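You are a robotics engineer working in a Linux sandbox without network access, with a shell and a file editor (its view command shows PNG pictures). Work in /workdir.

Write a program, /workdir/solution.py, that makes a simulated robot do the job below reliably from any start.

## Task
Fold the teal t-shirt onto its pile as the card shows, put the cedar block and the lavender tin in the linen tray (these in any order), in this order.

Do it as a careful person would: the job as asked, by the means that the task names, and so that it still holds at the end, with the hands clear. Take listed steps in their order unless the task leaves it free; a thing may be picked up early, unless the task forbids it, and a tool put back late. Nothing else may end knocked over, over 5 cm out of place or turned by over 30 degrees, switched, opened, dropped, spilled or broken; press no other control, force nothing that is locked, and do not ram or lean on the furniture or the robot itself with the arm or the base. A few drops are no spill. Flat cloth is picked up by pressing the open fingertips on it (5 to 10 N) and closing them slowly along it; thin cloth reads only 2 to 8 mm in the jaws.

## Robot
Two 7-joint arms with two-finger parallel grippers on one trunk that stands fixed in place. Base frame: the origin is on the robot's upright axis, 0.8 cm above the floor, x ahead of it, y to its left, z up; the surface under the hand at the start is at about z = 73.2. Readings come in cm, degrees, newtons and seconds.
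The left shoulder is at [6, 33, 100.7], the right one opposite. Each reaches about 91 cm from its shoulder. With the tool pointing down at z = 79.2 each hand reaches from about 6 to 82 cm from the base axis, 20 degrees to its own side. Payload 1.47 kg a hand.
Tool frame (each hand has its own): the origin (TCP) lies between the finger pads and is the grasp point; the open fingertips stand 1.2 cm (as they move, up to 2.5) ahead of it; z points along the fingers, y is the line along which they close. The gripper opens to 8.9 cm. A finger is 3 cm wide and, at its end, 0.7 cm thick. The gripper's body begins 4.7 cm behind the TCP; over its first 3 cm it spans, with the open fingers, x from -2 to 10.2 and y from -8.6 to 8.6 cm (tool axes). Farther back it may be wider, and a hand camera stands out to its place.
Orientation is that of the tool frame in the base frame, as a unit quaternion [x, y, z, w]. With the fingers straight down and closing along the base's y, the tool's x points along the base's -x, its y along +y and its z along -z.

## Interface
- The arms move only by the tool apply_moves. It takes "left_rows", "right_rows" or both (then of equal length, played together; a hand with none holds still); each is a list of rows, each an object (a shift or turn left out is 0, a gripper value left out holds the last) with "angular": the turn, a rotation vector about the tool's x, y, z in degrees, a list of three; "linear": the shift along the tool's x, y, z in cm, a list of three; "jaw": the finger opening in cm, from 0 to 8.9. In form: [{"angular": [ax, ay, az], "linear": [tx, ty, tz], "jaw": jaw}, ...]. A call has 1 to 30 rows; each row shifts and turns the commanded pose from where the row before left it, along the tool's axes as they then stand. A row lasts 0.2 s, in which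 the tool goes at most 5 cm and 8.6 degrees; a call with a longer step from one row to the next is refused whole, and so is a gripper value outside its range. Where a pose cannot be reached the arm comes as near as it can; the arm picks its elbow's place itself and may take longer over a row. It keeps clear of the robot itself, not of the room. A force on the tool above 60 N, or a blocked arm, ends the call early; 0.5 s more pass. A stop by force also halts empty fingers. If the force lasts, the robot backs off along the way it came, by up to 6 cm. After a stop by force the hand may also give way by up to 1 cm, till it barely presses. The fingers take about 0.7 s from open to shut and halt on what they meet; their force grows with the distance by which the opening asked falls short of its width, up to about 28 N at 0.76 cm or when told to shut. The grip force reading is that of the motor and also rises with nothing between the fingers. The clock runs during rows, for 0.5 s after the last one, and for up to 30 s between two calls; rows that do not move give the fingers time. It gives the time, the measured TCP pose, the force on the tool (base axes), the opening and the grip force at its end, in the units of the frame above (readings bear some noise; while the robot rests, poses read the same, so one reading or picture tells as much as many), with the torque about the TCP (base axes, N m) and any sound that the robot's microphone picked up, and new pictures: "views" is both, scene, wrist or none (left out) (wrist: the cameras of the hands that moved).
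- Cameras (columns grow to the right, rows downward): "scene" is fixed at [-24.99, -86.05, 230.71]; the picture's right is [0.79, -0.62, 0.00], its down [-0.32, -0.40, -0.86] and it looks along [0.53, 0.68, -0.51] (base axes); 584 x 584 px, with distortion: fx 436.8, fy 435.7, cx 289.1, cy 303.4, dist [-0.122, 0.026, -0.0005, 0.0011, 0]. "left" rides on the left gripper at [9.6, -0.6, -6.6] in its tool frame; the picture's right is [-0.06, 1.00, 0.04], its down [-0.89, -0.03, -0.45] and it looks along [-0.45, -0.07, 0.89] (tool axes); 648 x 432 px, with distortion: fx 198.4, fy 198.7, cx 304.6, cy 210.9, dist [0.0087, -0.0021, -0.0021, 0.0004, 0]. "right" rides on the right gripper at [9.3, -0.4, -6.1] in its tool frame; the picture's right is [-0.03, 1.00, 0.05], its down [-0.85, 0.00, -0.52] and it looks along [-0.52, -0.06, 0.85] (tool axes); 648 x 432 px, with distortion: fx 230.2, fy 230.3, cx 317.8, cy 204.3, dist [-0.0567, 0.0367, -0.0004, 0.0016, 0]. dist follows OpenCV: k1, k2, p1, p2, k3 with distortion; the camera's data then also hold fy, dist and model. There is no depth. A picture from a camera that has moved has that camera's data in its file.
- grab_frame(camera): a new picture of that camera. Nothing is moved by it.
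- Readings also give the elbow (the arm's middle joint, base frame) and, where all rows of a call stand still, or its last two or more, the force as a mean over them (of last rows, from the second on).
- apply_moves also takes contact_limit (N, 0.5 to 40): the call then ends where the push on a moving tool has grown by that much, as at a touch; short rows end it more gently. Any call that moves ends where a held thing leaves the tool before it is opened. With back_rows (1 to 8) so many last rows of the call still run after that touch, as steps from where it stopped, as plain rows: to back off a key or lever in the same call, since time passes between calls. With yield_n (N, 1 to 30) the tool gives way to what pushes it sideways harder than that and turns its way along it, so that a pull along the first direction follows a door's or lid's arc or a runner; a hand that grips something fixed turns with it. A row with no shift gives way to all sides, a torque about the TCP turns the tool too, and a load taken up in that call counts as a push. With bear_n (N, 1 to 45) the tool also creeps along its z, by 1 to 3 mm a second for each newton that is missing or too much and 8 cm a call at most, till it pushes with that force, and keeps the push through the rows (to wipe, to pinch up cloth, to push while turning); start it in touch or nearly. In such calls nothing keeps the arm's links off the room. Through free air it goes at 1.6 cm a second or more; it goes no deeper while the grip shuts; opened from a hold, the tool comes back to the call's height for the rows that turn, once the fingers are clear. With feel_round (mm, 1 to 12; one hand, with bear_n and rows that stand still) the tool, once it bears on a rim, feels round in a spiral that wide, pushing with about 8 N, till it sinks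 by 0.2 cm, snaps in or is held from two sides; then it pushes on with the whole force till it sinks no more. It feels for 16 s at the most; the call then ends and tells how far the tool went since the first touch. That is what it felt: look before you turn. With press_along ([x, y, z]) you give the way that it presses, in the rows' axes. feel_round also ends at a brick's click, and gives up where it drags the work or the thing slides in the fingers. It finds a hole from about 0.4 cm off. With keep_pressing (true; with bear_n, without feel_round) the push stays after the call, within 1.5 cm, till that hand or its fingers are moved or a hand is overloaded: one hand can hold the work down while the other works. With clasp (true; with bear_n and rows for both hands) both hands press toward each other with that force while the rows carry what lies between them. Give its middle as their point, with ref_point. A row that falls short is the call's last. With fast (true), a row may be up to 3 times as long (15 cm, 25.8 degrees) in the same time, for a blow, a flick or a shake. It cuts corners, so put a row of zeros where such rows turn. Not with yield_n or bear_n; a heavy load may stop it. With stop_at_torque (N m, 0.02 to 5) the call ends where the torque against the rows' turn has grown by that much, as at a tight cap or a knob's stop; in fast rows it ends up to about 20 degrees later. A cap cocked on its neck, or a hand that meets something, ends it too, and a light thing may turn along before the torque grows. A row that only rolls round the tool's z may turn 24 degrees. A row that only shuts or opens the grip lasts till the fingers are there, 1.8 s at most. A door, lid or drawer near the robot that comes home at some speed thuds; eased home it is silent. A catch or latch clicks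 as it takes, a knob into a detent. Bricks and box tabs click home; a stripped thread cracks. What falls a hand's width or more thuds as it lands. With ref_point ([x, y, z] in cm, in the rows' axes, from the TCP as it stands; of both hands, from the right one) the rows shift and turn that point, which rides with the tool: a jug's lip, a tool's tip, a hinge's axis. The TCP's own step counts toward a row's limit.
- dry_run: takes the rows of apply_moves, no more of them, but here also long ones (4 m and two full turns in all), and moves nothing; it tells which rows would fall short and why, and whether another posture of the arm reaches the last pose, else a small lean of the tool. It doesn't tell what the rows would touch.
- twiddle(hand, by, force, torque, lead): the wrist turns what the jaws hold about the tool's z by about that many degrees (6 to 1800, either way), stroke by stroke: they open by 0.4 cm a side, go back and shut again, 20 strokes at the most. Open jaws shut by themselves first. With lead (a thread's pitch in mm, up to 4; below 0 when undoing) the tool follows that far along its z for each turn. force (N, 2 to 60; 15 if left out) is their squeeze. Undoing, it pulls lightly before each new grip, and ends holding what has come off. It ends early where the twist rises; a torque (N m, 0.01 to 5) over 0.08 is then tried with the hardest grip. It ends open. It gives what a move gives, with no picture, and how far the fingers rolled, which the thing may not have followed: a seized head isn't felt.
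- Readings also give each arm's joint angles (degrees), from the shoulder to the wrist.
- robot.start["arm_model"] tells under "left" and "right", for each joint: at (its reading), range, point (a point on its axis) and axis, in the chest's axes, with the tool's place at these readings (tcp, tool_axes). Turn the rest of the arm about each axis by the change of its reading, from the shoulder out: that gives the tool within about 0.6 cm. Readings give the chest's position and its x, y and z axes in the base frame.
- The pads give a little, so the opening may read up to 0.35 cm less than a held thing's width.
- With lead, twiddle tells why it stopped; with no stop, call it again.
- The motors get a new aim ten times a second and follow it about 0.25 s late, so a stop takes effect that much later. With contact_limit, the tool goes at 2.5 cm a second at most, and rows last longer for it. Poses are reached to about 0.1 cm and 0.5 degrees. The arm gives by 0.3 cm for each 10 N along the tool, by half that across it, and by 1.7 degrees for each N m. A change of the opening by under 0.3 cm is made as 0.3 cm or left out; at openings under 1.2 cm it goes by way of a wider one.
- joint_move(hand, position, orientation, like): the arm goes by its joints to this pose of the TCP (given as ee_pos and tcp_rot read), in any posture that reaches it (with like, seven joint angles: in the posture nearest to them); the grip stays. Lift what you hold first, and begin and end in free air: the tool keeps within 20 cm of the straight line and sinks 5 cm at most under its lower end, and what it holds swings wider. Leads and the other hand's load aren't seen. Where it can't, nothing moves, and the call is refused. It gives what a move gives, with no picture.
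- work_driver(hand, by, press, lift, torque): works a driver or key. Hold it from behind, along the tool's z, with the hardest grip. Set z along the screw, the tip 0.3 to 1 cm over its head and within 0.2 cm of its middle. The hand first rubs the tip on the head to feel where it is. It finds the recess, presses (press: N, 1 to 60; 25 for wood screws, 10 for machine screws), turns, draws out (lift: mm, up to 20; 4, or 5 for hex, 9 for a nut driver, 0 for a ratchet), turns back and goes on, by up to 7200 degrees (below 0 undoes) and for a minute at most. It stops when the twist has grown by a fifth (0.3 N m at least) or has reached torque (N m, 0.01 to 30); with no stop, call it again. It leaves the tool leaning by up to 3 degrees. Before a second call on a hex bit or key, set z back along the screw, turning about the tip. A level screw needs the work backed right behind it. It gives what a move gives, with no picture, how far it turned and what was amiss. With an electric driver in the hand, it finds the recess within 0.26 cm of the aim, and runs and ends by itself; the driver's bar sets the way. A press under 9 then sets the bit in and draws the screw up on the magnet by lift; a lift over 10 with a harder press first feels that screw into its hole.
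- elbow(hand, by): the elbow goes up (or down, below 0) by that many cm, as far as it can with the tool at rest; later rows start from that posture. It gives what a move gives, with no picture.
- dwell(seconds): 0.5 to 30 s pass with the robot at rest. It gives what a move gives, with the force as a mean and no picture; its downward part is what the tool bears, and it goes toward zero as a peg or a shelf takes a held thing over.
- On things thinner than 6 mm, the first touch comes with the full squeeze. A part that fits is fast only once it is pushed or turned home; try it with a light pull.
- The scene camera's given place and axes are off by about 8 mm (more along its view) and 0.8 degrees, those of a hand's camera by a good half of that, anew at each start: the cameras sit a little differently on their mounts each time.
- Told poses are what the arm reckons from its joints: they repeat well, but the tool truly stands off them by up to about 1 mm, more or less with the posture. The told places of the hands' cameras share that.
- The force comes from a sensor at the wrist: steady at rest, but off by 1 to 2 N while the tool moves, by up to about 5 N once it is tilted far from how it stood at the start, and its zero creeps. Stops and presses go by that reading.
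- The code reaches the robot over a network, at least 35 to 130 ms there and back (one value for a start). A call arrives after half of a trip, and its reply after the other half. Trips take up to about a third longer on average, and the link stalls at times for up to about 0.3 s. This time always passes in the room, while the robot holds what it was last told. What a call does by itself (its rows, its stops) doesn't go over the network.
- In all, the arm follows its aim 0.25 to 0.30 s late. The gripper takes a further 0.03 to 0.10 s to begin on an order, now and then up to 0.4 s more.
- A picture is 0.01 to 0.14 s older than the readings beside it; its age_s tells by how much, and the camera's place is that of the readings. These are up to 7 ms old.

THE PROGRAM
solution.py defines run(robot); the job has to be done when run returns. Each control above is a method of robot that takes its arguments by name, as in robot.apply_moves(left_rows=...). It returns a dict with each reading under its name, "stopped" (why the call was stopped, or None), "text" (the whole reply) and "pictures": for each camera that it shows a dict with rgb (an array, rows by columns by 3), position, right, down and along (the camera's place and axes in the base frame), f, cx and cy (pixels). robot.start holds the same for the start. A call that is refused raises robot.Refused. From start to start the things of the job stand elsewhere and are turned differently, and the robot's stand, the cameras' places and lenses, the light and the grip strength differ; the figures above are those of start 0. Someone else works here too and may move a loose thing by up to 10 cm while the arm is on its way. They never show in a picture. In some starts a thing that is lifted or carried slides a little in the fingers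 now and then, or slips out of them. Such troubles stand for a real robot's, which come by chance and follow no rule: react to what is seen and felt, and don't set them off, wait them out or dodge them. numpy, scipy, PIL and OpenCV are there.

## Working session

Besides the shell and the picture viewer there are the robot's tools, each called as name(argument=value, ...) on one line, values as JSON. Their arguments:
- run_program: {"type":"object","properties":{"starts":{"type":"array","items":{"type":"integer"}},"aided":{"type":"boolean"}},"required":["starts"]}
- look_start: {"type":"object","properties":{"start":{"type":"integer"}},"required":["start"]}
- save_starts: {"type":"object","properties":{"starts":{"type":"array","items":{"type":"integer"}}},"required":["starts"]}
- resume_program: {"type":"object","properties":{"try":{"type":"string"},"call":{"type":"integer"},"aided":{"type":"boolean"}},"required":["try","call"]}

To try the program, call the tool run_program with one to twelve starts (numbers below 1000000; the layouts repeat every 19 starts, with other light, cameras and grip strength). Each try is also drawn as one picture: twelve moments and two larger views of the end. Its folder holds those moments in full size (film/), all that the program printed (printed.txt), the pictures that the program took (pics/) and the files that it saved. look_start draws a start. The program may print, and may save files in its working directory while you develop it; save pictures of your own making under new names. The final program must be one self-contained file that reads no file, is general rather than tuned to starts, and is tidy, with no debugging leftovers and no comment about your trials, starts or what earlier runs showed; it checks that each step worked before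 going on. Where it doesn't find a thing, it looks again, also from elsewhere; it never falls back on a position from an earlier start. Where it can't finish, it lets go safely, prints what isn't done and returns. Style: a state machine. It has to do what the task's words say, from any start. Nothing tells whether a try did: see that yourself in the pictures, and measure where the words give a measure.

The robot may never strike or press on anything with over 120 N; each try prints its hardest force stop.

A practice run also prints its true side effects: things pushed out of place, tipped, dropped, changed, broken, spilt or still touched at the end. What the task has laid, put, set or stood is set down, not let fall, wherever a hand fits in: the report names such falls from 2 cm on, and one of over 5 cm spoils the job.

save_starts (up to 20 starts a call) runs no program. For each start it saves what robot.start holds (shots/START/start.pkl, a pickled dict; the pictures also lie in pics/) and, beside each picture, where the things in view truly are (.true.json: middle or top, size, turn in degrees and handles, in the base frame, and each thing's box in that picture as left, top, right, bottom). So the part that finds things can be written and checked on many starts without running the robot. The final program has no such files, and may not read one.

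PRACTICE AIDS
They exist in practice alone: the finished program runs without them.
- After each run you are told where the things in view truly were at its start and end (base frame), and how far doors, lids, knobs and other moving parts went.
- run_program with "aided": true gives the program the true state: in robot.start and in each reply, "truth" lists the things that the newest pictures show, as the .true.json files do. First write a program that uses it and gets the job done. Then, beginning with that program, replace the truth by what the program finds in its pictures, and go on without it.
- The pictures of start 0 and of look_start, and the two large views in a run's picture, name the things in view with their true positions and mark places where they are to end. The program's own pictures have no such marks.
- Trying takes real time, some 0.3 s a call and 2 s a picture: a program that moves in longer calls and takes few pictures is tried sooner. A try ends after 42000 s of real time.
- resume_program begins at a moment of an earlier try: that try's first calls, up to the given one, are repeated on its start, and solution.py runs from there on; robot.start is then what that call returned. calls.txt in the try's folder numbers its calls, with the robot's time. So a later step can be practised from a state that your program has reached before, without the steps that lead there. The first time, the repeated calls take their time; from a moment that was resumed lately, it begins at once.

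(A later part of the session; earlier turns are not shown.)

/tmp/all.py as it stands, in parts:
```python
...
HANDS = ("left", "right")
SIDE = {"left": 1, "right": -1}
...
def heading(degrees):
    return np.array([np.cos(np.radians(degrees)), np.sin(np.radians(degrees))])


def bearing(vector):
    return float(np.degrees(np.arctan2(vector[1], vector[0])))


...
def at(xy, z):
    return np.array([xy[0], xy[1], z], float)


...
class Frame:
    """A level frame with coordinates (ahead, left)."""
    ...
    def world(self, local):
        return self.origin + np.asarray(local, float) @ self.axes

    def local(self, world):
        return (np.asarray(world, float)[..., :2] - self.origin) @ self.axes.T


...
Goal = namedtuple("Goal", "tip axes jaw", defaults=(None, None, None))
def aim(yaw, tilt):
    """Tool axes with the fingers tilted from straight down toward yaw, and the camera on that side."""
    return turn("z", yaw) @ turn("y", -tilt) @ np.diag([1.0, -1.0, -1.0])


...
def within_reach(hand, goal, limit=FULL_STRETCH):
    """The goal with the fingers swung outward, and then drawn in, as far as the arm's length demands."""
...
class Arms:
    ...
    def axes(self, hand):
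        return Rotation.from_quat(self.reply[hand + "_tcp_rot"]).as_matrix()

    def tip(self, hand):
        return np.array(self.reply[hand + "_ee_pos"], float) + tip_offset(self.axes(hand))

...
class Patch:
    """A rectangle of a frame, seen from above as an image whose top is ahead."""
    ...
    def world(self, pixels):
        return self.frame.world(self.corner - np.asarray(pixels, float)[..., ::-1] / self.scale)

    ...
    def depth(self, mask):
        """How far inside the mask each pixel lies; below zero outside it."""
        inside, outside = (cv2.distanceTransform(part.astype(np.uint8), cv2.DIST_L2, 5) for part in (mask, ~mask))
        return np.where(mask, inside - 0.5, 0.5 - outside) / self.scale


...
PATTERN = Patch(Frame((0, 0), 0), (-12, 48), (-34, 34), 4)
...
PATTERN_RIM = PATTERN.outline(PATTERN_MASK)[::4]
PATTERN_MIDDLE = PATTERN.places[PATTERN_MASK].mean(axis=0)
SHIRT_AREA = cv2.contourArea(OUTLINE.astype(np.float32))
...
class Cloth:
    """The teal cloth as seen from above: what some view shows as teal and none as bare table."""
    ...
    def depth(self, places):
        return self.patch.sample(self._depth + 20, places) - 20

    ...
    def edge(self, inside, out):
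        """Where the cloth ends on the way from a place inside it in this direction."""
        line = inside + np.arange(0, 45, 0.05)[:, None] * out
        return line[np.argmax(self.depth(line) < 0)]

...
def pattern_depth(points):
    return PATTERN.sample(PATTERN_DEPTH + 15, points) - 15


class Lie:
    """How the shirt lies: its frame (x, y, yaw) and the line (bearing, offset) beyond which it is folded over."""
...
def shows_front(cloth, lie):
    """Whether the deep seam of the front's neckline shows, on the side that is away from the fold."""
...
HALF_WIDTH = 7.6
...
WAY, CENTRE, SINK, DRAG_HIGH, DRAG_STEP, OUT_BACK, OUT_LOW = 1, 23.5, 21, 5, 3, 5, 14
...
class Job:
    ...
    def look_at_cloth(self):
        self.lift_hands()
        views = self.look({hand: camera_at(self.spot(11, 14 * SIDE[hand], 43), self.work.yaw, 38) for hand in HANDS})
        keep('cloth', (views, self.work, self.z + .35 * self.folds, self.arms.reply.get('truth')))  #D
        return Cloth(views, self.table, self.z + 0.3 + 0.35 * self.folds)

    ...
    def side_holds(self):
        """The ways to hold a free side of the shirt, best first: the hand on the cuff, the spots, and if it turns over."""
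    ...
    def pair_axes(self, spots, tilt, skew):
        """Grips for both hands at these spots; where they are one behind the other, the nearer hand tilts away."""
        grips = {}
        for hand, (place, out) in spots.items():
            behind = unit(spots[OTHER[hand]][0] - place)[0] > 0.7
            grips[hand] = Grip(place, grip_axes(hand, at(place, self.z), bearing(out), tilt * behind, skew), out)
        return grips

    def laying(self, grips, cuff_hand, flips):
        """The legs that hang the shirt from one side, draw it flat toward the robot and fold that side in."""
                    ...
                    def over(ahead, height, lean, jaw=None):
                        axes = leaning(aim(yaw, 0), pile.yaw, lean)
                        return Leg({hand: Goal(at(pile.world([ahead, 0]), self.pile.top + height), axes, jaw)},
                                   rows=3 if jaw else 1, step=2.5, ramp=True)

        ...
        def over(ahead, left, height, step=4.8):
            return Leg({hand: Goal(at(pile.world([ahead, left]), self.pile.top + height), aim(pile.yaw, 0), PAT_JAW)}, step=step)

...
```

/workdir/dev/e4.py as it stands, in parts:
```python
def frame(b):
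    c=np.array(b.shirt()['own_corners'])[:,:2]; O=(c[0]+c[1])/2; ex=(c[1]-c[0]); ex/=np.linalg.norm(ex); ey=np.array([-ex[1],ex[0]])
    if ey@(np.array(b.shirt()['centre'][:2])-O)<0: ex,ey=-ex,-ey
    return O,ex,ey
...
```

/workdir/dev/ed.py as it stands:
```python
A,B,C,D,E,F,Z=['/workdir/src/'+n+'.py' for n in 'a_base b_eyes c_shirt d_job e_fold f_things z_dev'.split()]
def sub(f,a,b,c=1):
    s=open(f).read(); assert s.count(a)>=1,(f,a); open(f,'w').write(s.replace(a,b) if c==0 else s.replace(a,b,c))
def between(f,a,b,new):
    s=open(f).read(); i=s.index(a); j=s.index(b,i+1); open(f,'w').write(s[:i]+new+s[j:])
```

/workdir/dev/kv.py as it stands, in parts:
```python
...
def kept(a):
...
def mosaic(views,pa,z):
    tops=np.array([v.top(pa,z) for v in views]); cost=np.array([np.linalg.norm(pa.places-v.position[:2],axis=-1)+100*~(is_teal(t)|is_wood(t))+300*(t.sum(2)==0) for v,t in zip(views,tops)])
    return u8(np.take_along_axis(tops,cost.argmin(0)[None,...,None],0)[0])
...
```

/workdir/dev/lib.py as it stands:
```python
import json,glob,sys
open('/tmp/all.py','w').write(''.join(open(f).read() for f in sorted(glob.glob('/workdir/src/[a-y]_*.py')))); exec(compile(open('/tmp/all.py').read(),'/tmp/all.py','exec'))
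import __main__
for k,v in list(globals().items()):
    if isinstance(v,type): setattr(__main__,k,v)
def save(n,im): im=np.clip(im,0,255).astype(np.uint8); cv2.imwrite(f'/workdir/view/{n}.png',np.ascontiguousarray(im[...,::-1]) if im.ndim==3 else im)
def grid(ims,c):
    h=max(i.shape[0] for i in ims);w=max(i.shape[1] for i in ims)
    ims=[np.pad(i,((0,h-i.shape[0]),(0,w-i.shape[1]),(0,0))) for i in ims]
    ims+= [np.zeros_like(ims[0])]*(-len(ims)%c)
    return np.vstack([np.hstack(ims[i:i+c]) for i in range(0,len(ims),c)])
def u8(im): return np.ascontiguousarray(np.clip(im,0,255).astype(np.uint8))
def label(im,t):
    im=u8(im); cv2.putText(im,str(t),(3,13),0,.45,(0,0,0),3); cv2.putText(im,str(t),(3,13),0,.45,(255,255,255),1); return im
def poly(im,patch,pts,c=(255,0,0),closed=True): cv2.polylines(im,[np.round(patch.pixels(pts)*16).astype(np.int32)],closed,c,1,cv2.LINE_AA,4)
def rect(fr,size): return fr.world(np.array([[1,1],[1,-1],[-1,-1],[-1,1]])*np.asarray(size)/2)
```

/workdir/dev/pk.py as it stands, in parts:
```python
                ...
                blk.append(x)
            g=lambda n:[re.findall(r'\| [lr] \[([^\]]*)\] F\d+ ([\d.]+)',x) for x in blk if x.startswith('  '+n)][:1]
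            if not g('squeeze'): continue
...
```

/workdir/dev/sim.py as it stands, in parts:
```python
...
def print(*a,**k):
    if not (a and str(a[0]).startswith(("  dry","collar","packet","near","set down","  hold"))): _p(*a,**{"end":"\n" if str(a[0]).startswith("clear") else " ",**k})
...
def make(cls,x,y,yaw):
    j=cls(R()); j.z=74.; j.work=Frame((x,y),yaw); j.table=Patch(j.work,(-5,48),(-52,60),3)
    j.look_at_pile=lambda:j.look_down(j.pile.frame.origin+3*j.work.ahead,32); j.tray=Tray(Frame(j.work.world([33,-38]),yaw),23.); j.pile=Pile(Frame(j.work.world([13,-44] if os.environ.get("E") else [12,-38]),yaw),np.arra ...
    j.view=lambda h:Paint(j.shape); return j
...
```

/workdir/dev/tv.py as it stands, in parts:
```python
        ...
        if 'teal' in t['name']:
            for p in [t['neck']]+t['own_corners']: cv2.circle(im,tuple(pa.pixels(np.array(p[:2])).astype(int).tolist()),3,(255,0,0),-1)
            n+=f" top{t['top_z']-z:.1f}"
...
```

View /workdir/view/a.png

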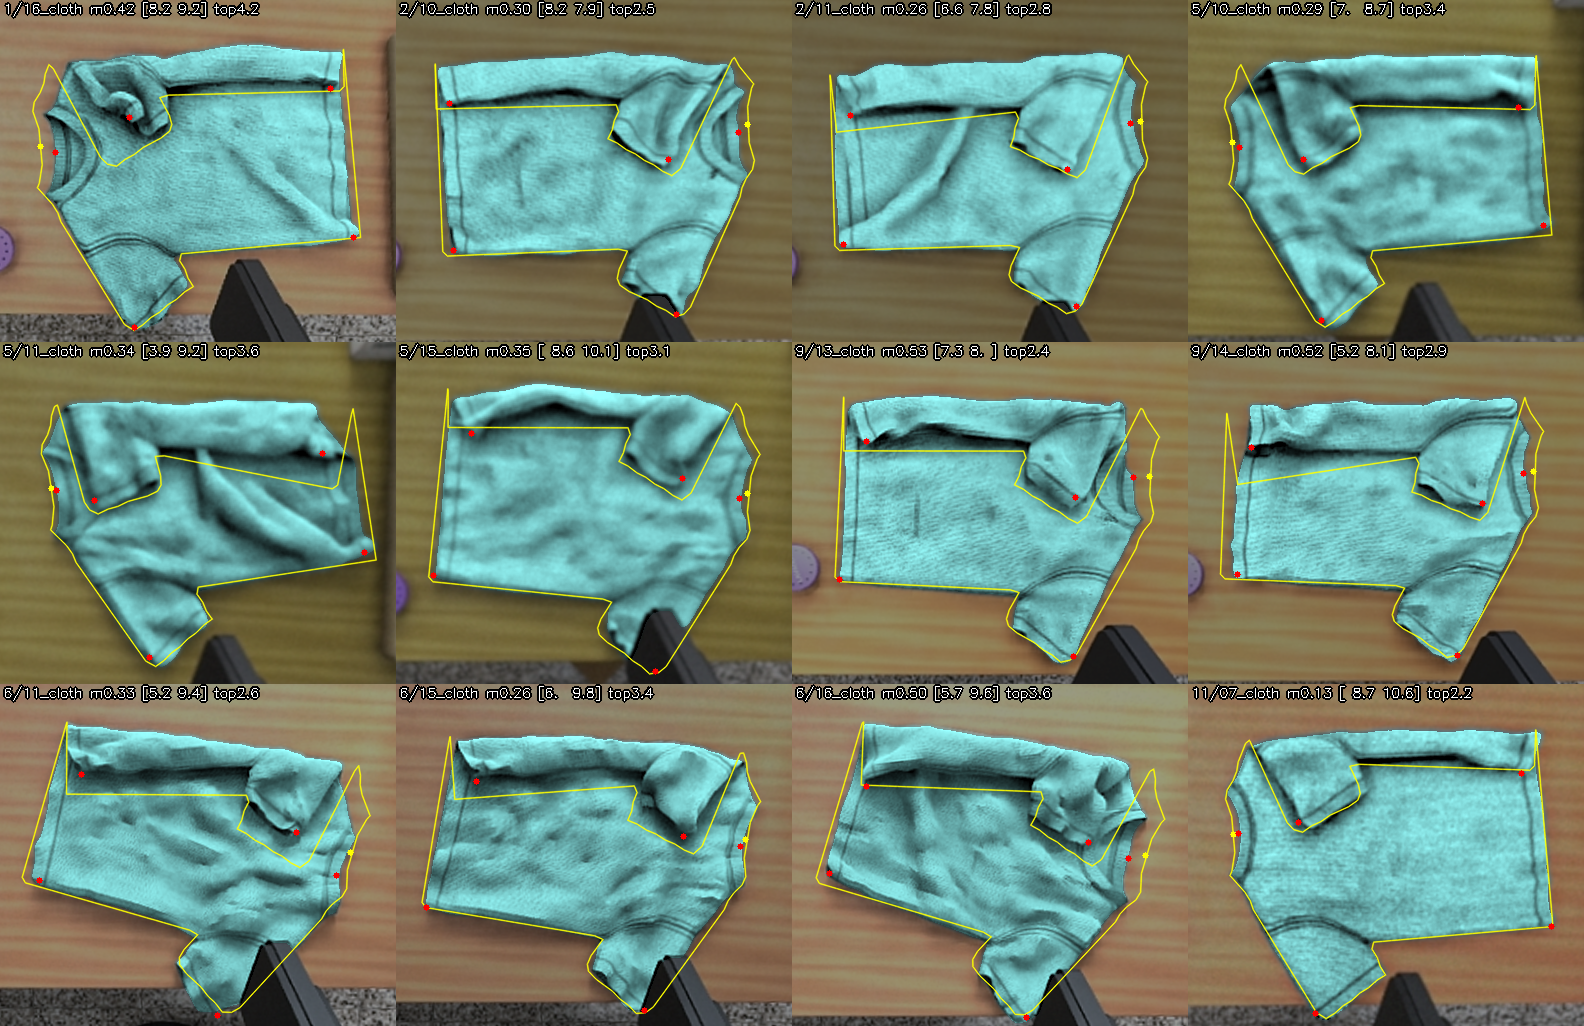

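```bash
cd /workdir/dev; cat > t1.py <<'E'
from sim import *
import lib
def lie_at(j,a,l,yaw,fold=(0,99)): return Lie((*j.work.world([a,l]),j.work.yaw+yaw,*fold))
for c in [(51.9,10.4,6.5),(50.2,-11,-3),(50,0,0),(45,0,0)]:
  for sg in 1,-1:
    j=make(Job,*c); j.face_down=None
    j.lie=lie_at(j,23.5,-17.5*sg,90*sg,(-90*sg,7.5)); j.shape=lambda p:j.lie.depth(p)>0; j.cloth=j.look_at_cloth()
    cuff_hand,spots,flips=j.side_holds()[0]; collar=SIDE[cuff_hand]
    j.laid=Lie((*j.work.world([CENTRE,-collar*17.5]),j.work.yaw+90*collar,-90*collar,HALF_WIDTH))
    legs=j.laying(j.pair_axes(spots,35,20),cuff_hand,flips)
    _p=__builtins__.print
    _p(c,cuff_hand,flips)
    for h in HANDS: _p('  ',h,*[f"({j.work.local(g.tip)[0]:.1f},{j.work.local(g.tip)[1]:.1f},{g.tip[2]-j.z:.0f}|{np.degrees(np.arccos(-g.axes[2,2])):.0f})" for g in [l.goals[h] for l in legs if l.goals][3:]])
E
python3 t1.py; grep -A8 "^spread" ../runs/023_start11/printed.txt | head -12 | cut -c1-230
```

```text
(51.9, 10.4, 6.5) left True
   left (-8.0,8.2,40|20) (-8.0,8.2,39|20) (-6.0,8.2,17|20) (12.4,8.2,9|20) (37.4,8.2,10|42) (30.9,8.2,9|27) (23.9,8.2,6|20) (20.9,8.2,1|20)
   right (-8.0,-16.2,35|20) (-8.0,-16.2,34|20) (-6.0,-16.2,9|20) (4.0,-16.2,5|20) (31.5,-16.2,4|52) (30.0,-16.2,4|46) (28.2,-16.2,2|41) (27.5,-16.2,1|39)
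(51.9, 10.4, 6.5) right True
   left (-8.0,16.2,35|20) (-8.0,16.2,34|20) (-6.0,16.2,9|20) (4.0,16.2,5|20) (31.5,16.2,4|26) (30.0,16.2,4|23) (28.2,16.2,2|21) (27.5,16.2,1|20)
   right (-8.0,-8.2,40|20) (-8.0,-8.2,39|20) (-6.0,-8.2,17|20) (12.4,-8.2,9|20) (32.3,-9.9,10|66) (30.9,-8.2,9|60) (23.9,-8.2,6|35) (20.9,-8.2,1|28)
(50.2, -11, -3) left True
   left (-8.0,8.2,40|20) (-8.0,8.2,39|20) (-6.0,8.2,17|20) (12.4,8.2,9|20) (34.6,9.3,10|65) (30.9,8.2,9|48) (23.9,8.2,6|30) (20.9,8.2,1|23)
   right (-8.0,-16.2,35|20) (-8.0,-16.2,34|20) (-6.0,-16.2,9|20) (4.0,-16.2,5|20) (31.5,-16.2,4|25) (30.0,-16.2,4|22) (28.2,-16.2,2|20) (27.5,-16.2,1|20)
(50.2, -11, -3) right True
   left (-8.0,16.2,35|20) (-8.0,16.2,34|20) (-6.0,16.2,9|20) (4.0,16.2,5|20) (31.5,16.2,4|41) (30.0,16.2,4|36) (28.2,16.2,2|32) (27.5,16.2,1|31)
   right (-8.0,-8.2,40|20) (-8.0,-8.2,39|20) (-6.0,-8.2,17|20) (12.4,-8.2,9|20) (37.4,-8.2,10|40) (30.9,-8.2,9|27) (23.9,-8.2,6|20) (20.9,-8.2,1|20)
(50, 0, 0) left True
   left (-8.0,8.2,40|20) (-8.0,8.2,39|20) (-6.0,8.2,17|20) (12.4,8.2,9|20) (37.4,8.2,10|50) (30.9,8.2,9|32) (23.9,8.2,6|20) (20.9,8.2,1|20)
   right (-8.0,-16.2,35|20) (-8.0,-16.2,34|20) (-6.0,-16.2,9|20) (4.0,-16.2,5|20) (31.5,-16.2,4|28) (30.0,-16.2,4|27) (28.2,-16.2,2|22) (27.5,-16.2,1|22)
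(50, 0, 0) right True
   left (-8.0,16.2,35|20) (-8.0,16.2,34|20) (-6.0,16.2,9|20) (4.0,16.2,5|20) (31.5,16.2,4|28) (30.0,16.2,4|27) (28.2,16.2,2|22) (27.5,16.2,1|22)
   right (-8.0,-8.2,40|20) (-8.0,-8.2,39|20) (-6.0,-8.2,17|20) (12.4,-8.2,9|20) (37.4,-8.2,10|50) (30.9,-8.2,9|32) (23.9,-8.2,6|20) (20.9,-8.2,1|20)
(45, 0, 0) left True
   left (-8.0,8.2,40|20) (-8.0,8.2,39|20) (-6.0,8.2,17|20) (12.4,8.2,9|20) (37.4,8.2,10|36) (30.9,8.2,9|23) (23.9,8.2,6|20) (20.9,8.2,1|20)
   right (-8.0,-16.2,35|20) (-8.0,-16.2,34|20) (-6.0,-16.2,9|20) (4.0,-16.2,5|20) (31.5,-16.2,4|20) (30.0,-16.2,4|20) (28.2,-16.2,2|20) (27.5,-16.2,1|20)
(45, 0, 0) right True
   left (-8.0,16.2,35|20) (-8.0,16.2,34|20) (-6.0,16.2,9|20) (4.0,16.2,5|20) (31.5,16.2,4|20) (30.0,16.2,4|20) (28.2,16.2,2|20) (27.5,16.2,1|20)
   right (-8.0,-8.2,40|20) (-8.0,-8.2,39|20) (-6.0,-8.2,17|20) (12.4,-8.2,9|20) (37.4,-8.2,10|36) (30.9,-8.2,9|23) (23.9,-8.2,6|20) (20.9,-8.2,1|20)
spread left flips True askew -74 35 20
  pinch n11 dt3.9 t49 r59 | l [79.3  8.3 74.9] F1 3.48 q[ 14  60   6  65  -1  29 -10] | r [53.7  3.2 75. ] F0 3.44 q[ 30  31   5 115 -87  15 104] 
  squeeze n8 dt2.2 t51 r87 | l [78.7  7.1 74.4] F5 0.2 q[15 60  5 66 -1 28 -8] | r [54.3  2.  74.4] F5 0.24 q[ 29  31   4 115 -91  13 107] 
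  carry n29 dt6.4 t58 r182 | l [43.4  0.2 99.7] F0 0.16 q[ 43   3  -2 103   0  73 107] | r [ 41.8 -24.2  91.4] F0 0.24 q[  6 -24   0 148  22  48 -74] 
  carry n24 dt5.4 t63 r259 | l [70.2 -1.4 75.3] F0 0.16 q[32 57 -6 64  6 48 91] | r [ 75.1 -26.3  75.5] F0 0.24 q[  2  51  -1  74  26  48 -81] 
  let_go n7 dt2.1 t65 r283 | l [66.5 -0.6 81.3] F0 2.95 q[34 43 -7 78  5 48 92] | r [ 71.5 -25.6  81.5] F0 2.95 q[  3  38  -1  86  25  48 -80] 
STATE inspect t 65.0
  lift_hands n2 dt1.2 t66 r284 | l [66.6  3.3 89.3] F1 2.95 q[31 34 -7 80  5 55 89] | r [ 71.5 -29.6  89.3] F0 2.95 q[  1  33  -4  81  25  59 -80] 
  look n11 dt2.8 t69 r286 | l [ 57.6   5.2 103.5] F0 8.88 q[ 39  -2  -6 116 -31  34  49] | r [ 55.6 -22.7 103.5] F1 8.88 q[  4 -18   8 134 -18  28  31] 
--
spread left flips True askew -69 35 20
  pinch n11 dt3.4 t142 r982 | l [82.6 12.  75. ] F0 3.52 q[  2  64  19  62 -21  25   1] | r [57.8  4.8 74.9] F1 3.48 q[  5  42  32 106 -93  22  88] 
```

```bash
cd /workdir/dev; cat > t2.py <<'E'
from kv import *
import re
for a in '23_1/16 23_2/10,11 23_5/10,11,15 23_9/13,14 23_6/11,15,16 23_11/7'.split():
  L=open('/workdir/runs/023_start%s/printed.txt'%a.split('/')[0][3:]).read().split('\n')
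  for n,k in kept(a):
    views,work,z,tr=k; cl=Cloth(views,Patch(work,(-5,48),(-70,70),5),z+.8)
    t=[t for t in tr if 'teal' in t['name']][0]; oc=work.local(np.array(t['own_corners'])); nk=work.local(t['neck']); sg=np.sign(nk[1])
    i=L.index('  keep %d cloth'%int(n.split('/')[1][:2])); l=[x for x in L[:i] if x.startswith('  carry')][-1]
    tips=[work.local(np.array(m.split(),float)) for m in re.findall(r'\| [lr] \[([^\]]*)\]',l)][::int(sg)]
    hand='left' if sg>0 else 'right'
    far=within_reach(hand,Goal(at(work.world([37.4,8.2*sg]),z+9.5),aim(work.yaw-70*sg,20)),61).tip
    o=oc[np.argsort(oc[:,1]*sg)]; hem=np.sort(o[:2,0]); cuff=np.sort(o[2:,0])
    e=lambda l,d=1:work.local(cl.edge(work.world([20,l*sg]),d*work.ahead))[0]
    print(f"{n[:5]:6} afar {work.local(far)[0]:.1f} neck {nk[0]:.1f},{nk[1]*sg:.1f} cuffs {cuff} tipC {tips[0][0]:.1f} creaseC {e(9):.1f} {e(0):.1f}| hem {hem} l {o[:2,1]*sg} tipH {tips[1][0]:.1f} creaseH {e(-13):.1f} near {e(-13,-1):.1f} {e(-2,-1):.1f}")
E
python3 t2.py
```

```text
1/16_  afar 34.6 neck 18.1,15.6 cuffs [-1.3 22. ] tipC 20.9 creaseC 28.6 29.2| hem [ 8.7 25.2] l [-17.5 -15. ] tipH 27.3 creaseH 29.3 near 7.8 7.0
2/10_  afar 37.4 neck 23.4,15.7 cuffs [ 3.1 20.3] tipC 20.9 creaseC 31.4 32.2| hem [10.3 26.6] l [-16.5 -15.9] tipH 27.5 creaseH 31.2 near 9.6 10.0
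2/11_  afar 37.4 neck 25.1,15.1 cuffs [ 4.7 20. ] tipC 20.9 creaseC 32.8 32.0| hem [11.7 26. ] l [-16.8 -16. ] tipH 27.5 creaseH 31.8 near 11.1 11.2
5/10_  afar 37.4 neck 21.2,14.8 cuffs [ 2.  19.9] tipC 21.0 creaseC 30.8 31.6| hem [12.5 25.7] l [-19.  -16.1] tipH 27.7 creaseH 31.6 near 10.6 9.7
5/11_  afar 37.4 neck 22.2,12.6 cuffs [ 3.6 21. ] tipC 20.9 creaseC 31.8 31.8| hem [15.3 26.3] l [-21.6 -17. ] tipH 27.5 creaseH 32.0 near 12.6 5.7
5/15_  afar 34.0 neck 18.4,14.5 cuffs [-0.9 20.6] tipC 20.9 creaseC 29.6 30.2| hem [ 9.8 25.6] l [-19.4 -15.3] tipH 27.5 creaseH 30.2 near 8.3 7.0
9/13_  afar 37.4 neck 22.2,13.1 cuffs [ 2.3 20. ] tipC 20.9 creaseC 30.4 30.7| hem [10.8 26.2] l [-19.6 -16.5] tipH 27.5 creaseH 31.0 near 10.1 9.3
9/14_  afar 37.4 neck 23.3,13.7 cuffs [ 3.2 20. ] tipC 20.9 creaseC 31.4 30.9| hem [12.1 26.3] l [-18.  -16.5] tipH 27.5 creaseH 30.4 near 11.2 10.5
6/11_  afar 32.0 neck 12.7,11.9 cuffs [-2.8 17.6] tipC 20.9 creaseC 25.8 27.4| hem [12.2 24. ] l [-21.2 -16.6] tipH 27.5 creaseH 28.9 near 9.5 -2.4
6/15_  afar 32.0 neck 17.6,12.4 cuffs [-0.6 18.7] tipC 20.9 creaseC 28.1 29.2| hem [10.8 24.8] l [-22.6 -17. ] tipH 27.5 creaseH 29.6 near 9.1 1.5
6/16_  afar 32.0 neck 17.8,12.2 cuffs [ 0.1 19.5] tipC 20.9 creaseC 29.2 31.0| hem [16.1 25.8] l [-21.  -16.9] tipH 27.5 creaseH 32.4 near 12.1 1.2
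11/07  afar 36.6 neck 19.5,14.3 cuffs [-0.6 20.6] tipC 20.9 creaseC 29.9 30.7| hem [ 9.2 26.2] l [-20.5 -17.2] tipH 27.5 creaseH 30.8 near 8.5 7.5
```

```bash
cd /workdir/dev; cp -r ../src src23; cat > e24.py <<'E'
from ed import *
# ---- scale in the fit
between(C,'class Lie:','def shows_front','''class Lie:
    """How the shirt lies: its frame, the line (bearing, offset) beyond which it is folded over, and its size."""

    def __init__(self, x, y, yaw, fold, offset, percent=98):
        self.frame = Frame((x, y), yaw)
        self.normal, self.offset, self.scale = heading(fold), offset, percent / 100

    def beyond(self, points):
        return (np.asarray(points) - PATTERN_MIDDLE) @ self.normal - self.offset

    def opposite(self, points):
        return points - 2 * self.beyond(points)[..., None] * self.normal

    def place(self, points):
        """Where these points of the pattern lie on the table."""
        return self.frame.world(self.scale * (points - 2 * np.maximum(self.beyond(points), 0)[..., None] * self.normal))

    def depth(self, places):
        points = self.frame.local(places) / self.scale
        return np.minimum(-self.beyond(points), np.maximum(pattern_depth(points), pattern_depth(self.opposite(points))))

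    def by_larger_part(self):
        """The same lie, told so that the smaller part is the one that is folded over."""
        if self.offset >= 0:
            return self
        hem, collar = self.frame.world(self.scale * self.opposite(np.array([(0.0, 0), (1, 0)])))
        return Lie(*hem, bearing(collar - hem), 180 - bearing(self.normal), -self.offset, 100 * self.scale)

    def is_bare(self, point):
        """Whether the fold leaves this point of the pattern clear of the other part."""
        return abs(self.beyond(point)) > 1.5 and pattern_depth(self.opposite(point)) < -1.5

    def gaps(self, cloth):
        """How far the cloth's rim is from this outline, and how far the pattern sticks out of the cloth."""
        return np.concatenate([self.depth(cloth.rim[::5]), np.minimum(cloth.depth(self.place(PATTERN_RIM)), 0)])


def fit_lie(cloth, folded):
    """The flat, or the once folded, lie that fits the cloth best, and the mean gap between their outlines."""
    folds = [(angle, offset) for angle in range(0, 360, 15) for offset in (1, 4, 8, 12)] if folded else [(0, 99)]
    yaws = np.arange(0, 360, 12)
    rims = np.array([Frame(cloth.middle, yaw).local(cloth.rim[::12]) for yaw in yaws])
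    grid = PATTERN.places[::6, ::6]
    guesses = []
    for fold in folds:
        lie = Lie(0, 0, 0, *fold)
        covered = grid[lie.depth(grid) > 0]
        middle = covered.mean(axis=0)
        misfits = np.abs(lie.depth(rims + middle)).mean(axis=1) + abs(len(covered) * 2.25 - cloth.area) / 200
        guesses += [(misfits[i], (*(cloth.middle - Frame((0, 0), yaws[i]).world(middle)), yaws[i], *fold, 98))
                    for i in np.argsort(misfits)[:2]]

    def gaps(values):
        return Lie(*values).gaps(cloth)

    def slopes(values):
        return np.column_stack([(gaps(values + step) - gaps(values - step)) / 0.4 for step in 0.2 * np.eye(6)])

    bounds = [-np.inf] * 5 + [92], [np.inf] * 5 + [106]
    best = min((least_squares(gaps, values, slopes, bounds, loss="cauchy", f_scale=0.8, x_scale=[1, 1, 3, 3, 1, 1], max_nfev=15)
                for _, values in sorted(guesses)[:8]), key=lambda fit: fit.cost)
    return Lie(*best.x).by_larger_part(), float(np.abs(best.fun).mean())


''')
E
python3 e24.py; cat > t3.py <<'E'
from kv import *
import re,time
ims=[]
for a in sys.argv[1:]:
  for n,k in kept(a):
    views,work,z,tr=k; cl=Cloth(views,Patch(work,(-5,48),(-70,70),5),z+.3)
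    if cl.area<.55*SHIRT_AREA: continue
    lie,m=fit_lie(cl,True); pa=Patch(work,(-3,40),(-24,28),3.3); im=mosaic(views,pa,z+.3); poly(im,pa,lie.place(PATTERN_RIM),(255,0,0))
    im=label(im,f"{n[:-6]} {m:.2f} {lie.scale*100:.0f} {'F'*shows_front(cl,lie)}"); ims.append(im)
save('a',grid(ims,10))
E
time python3 t3.py '23_*/cloth@1:'
```

```text
real	0m19.280s
user	0m17.167s
sys	0m0.810s
```

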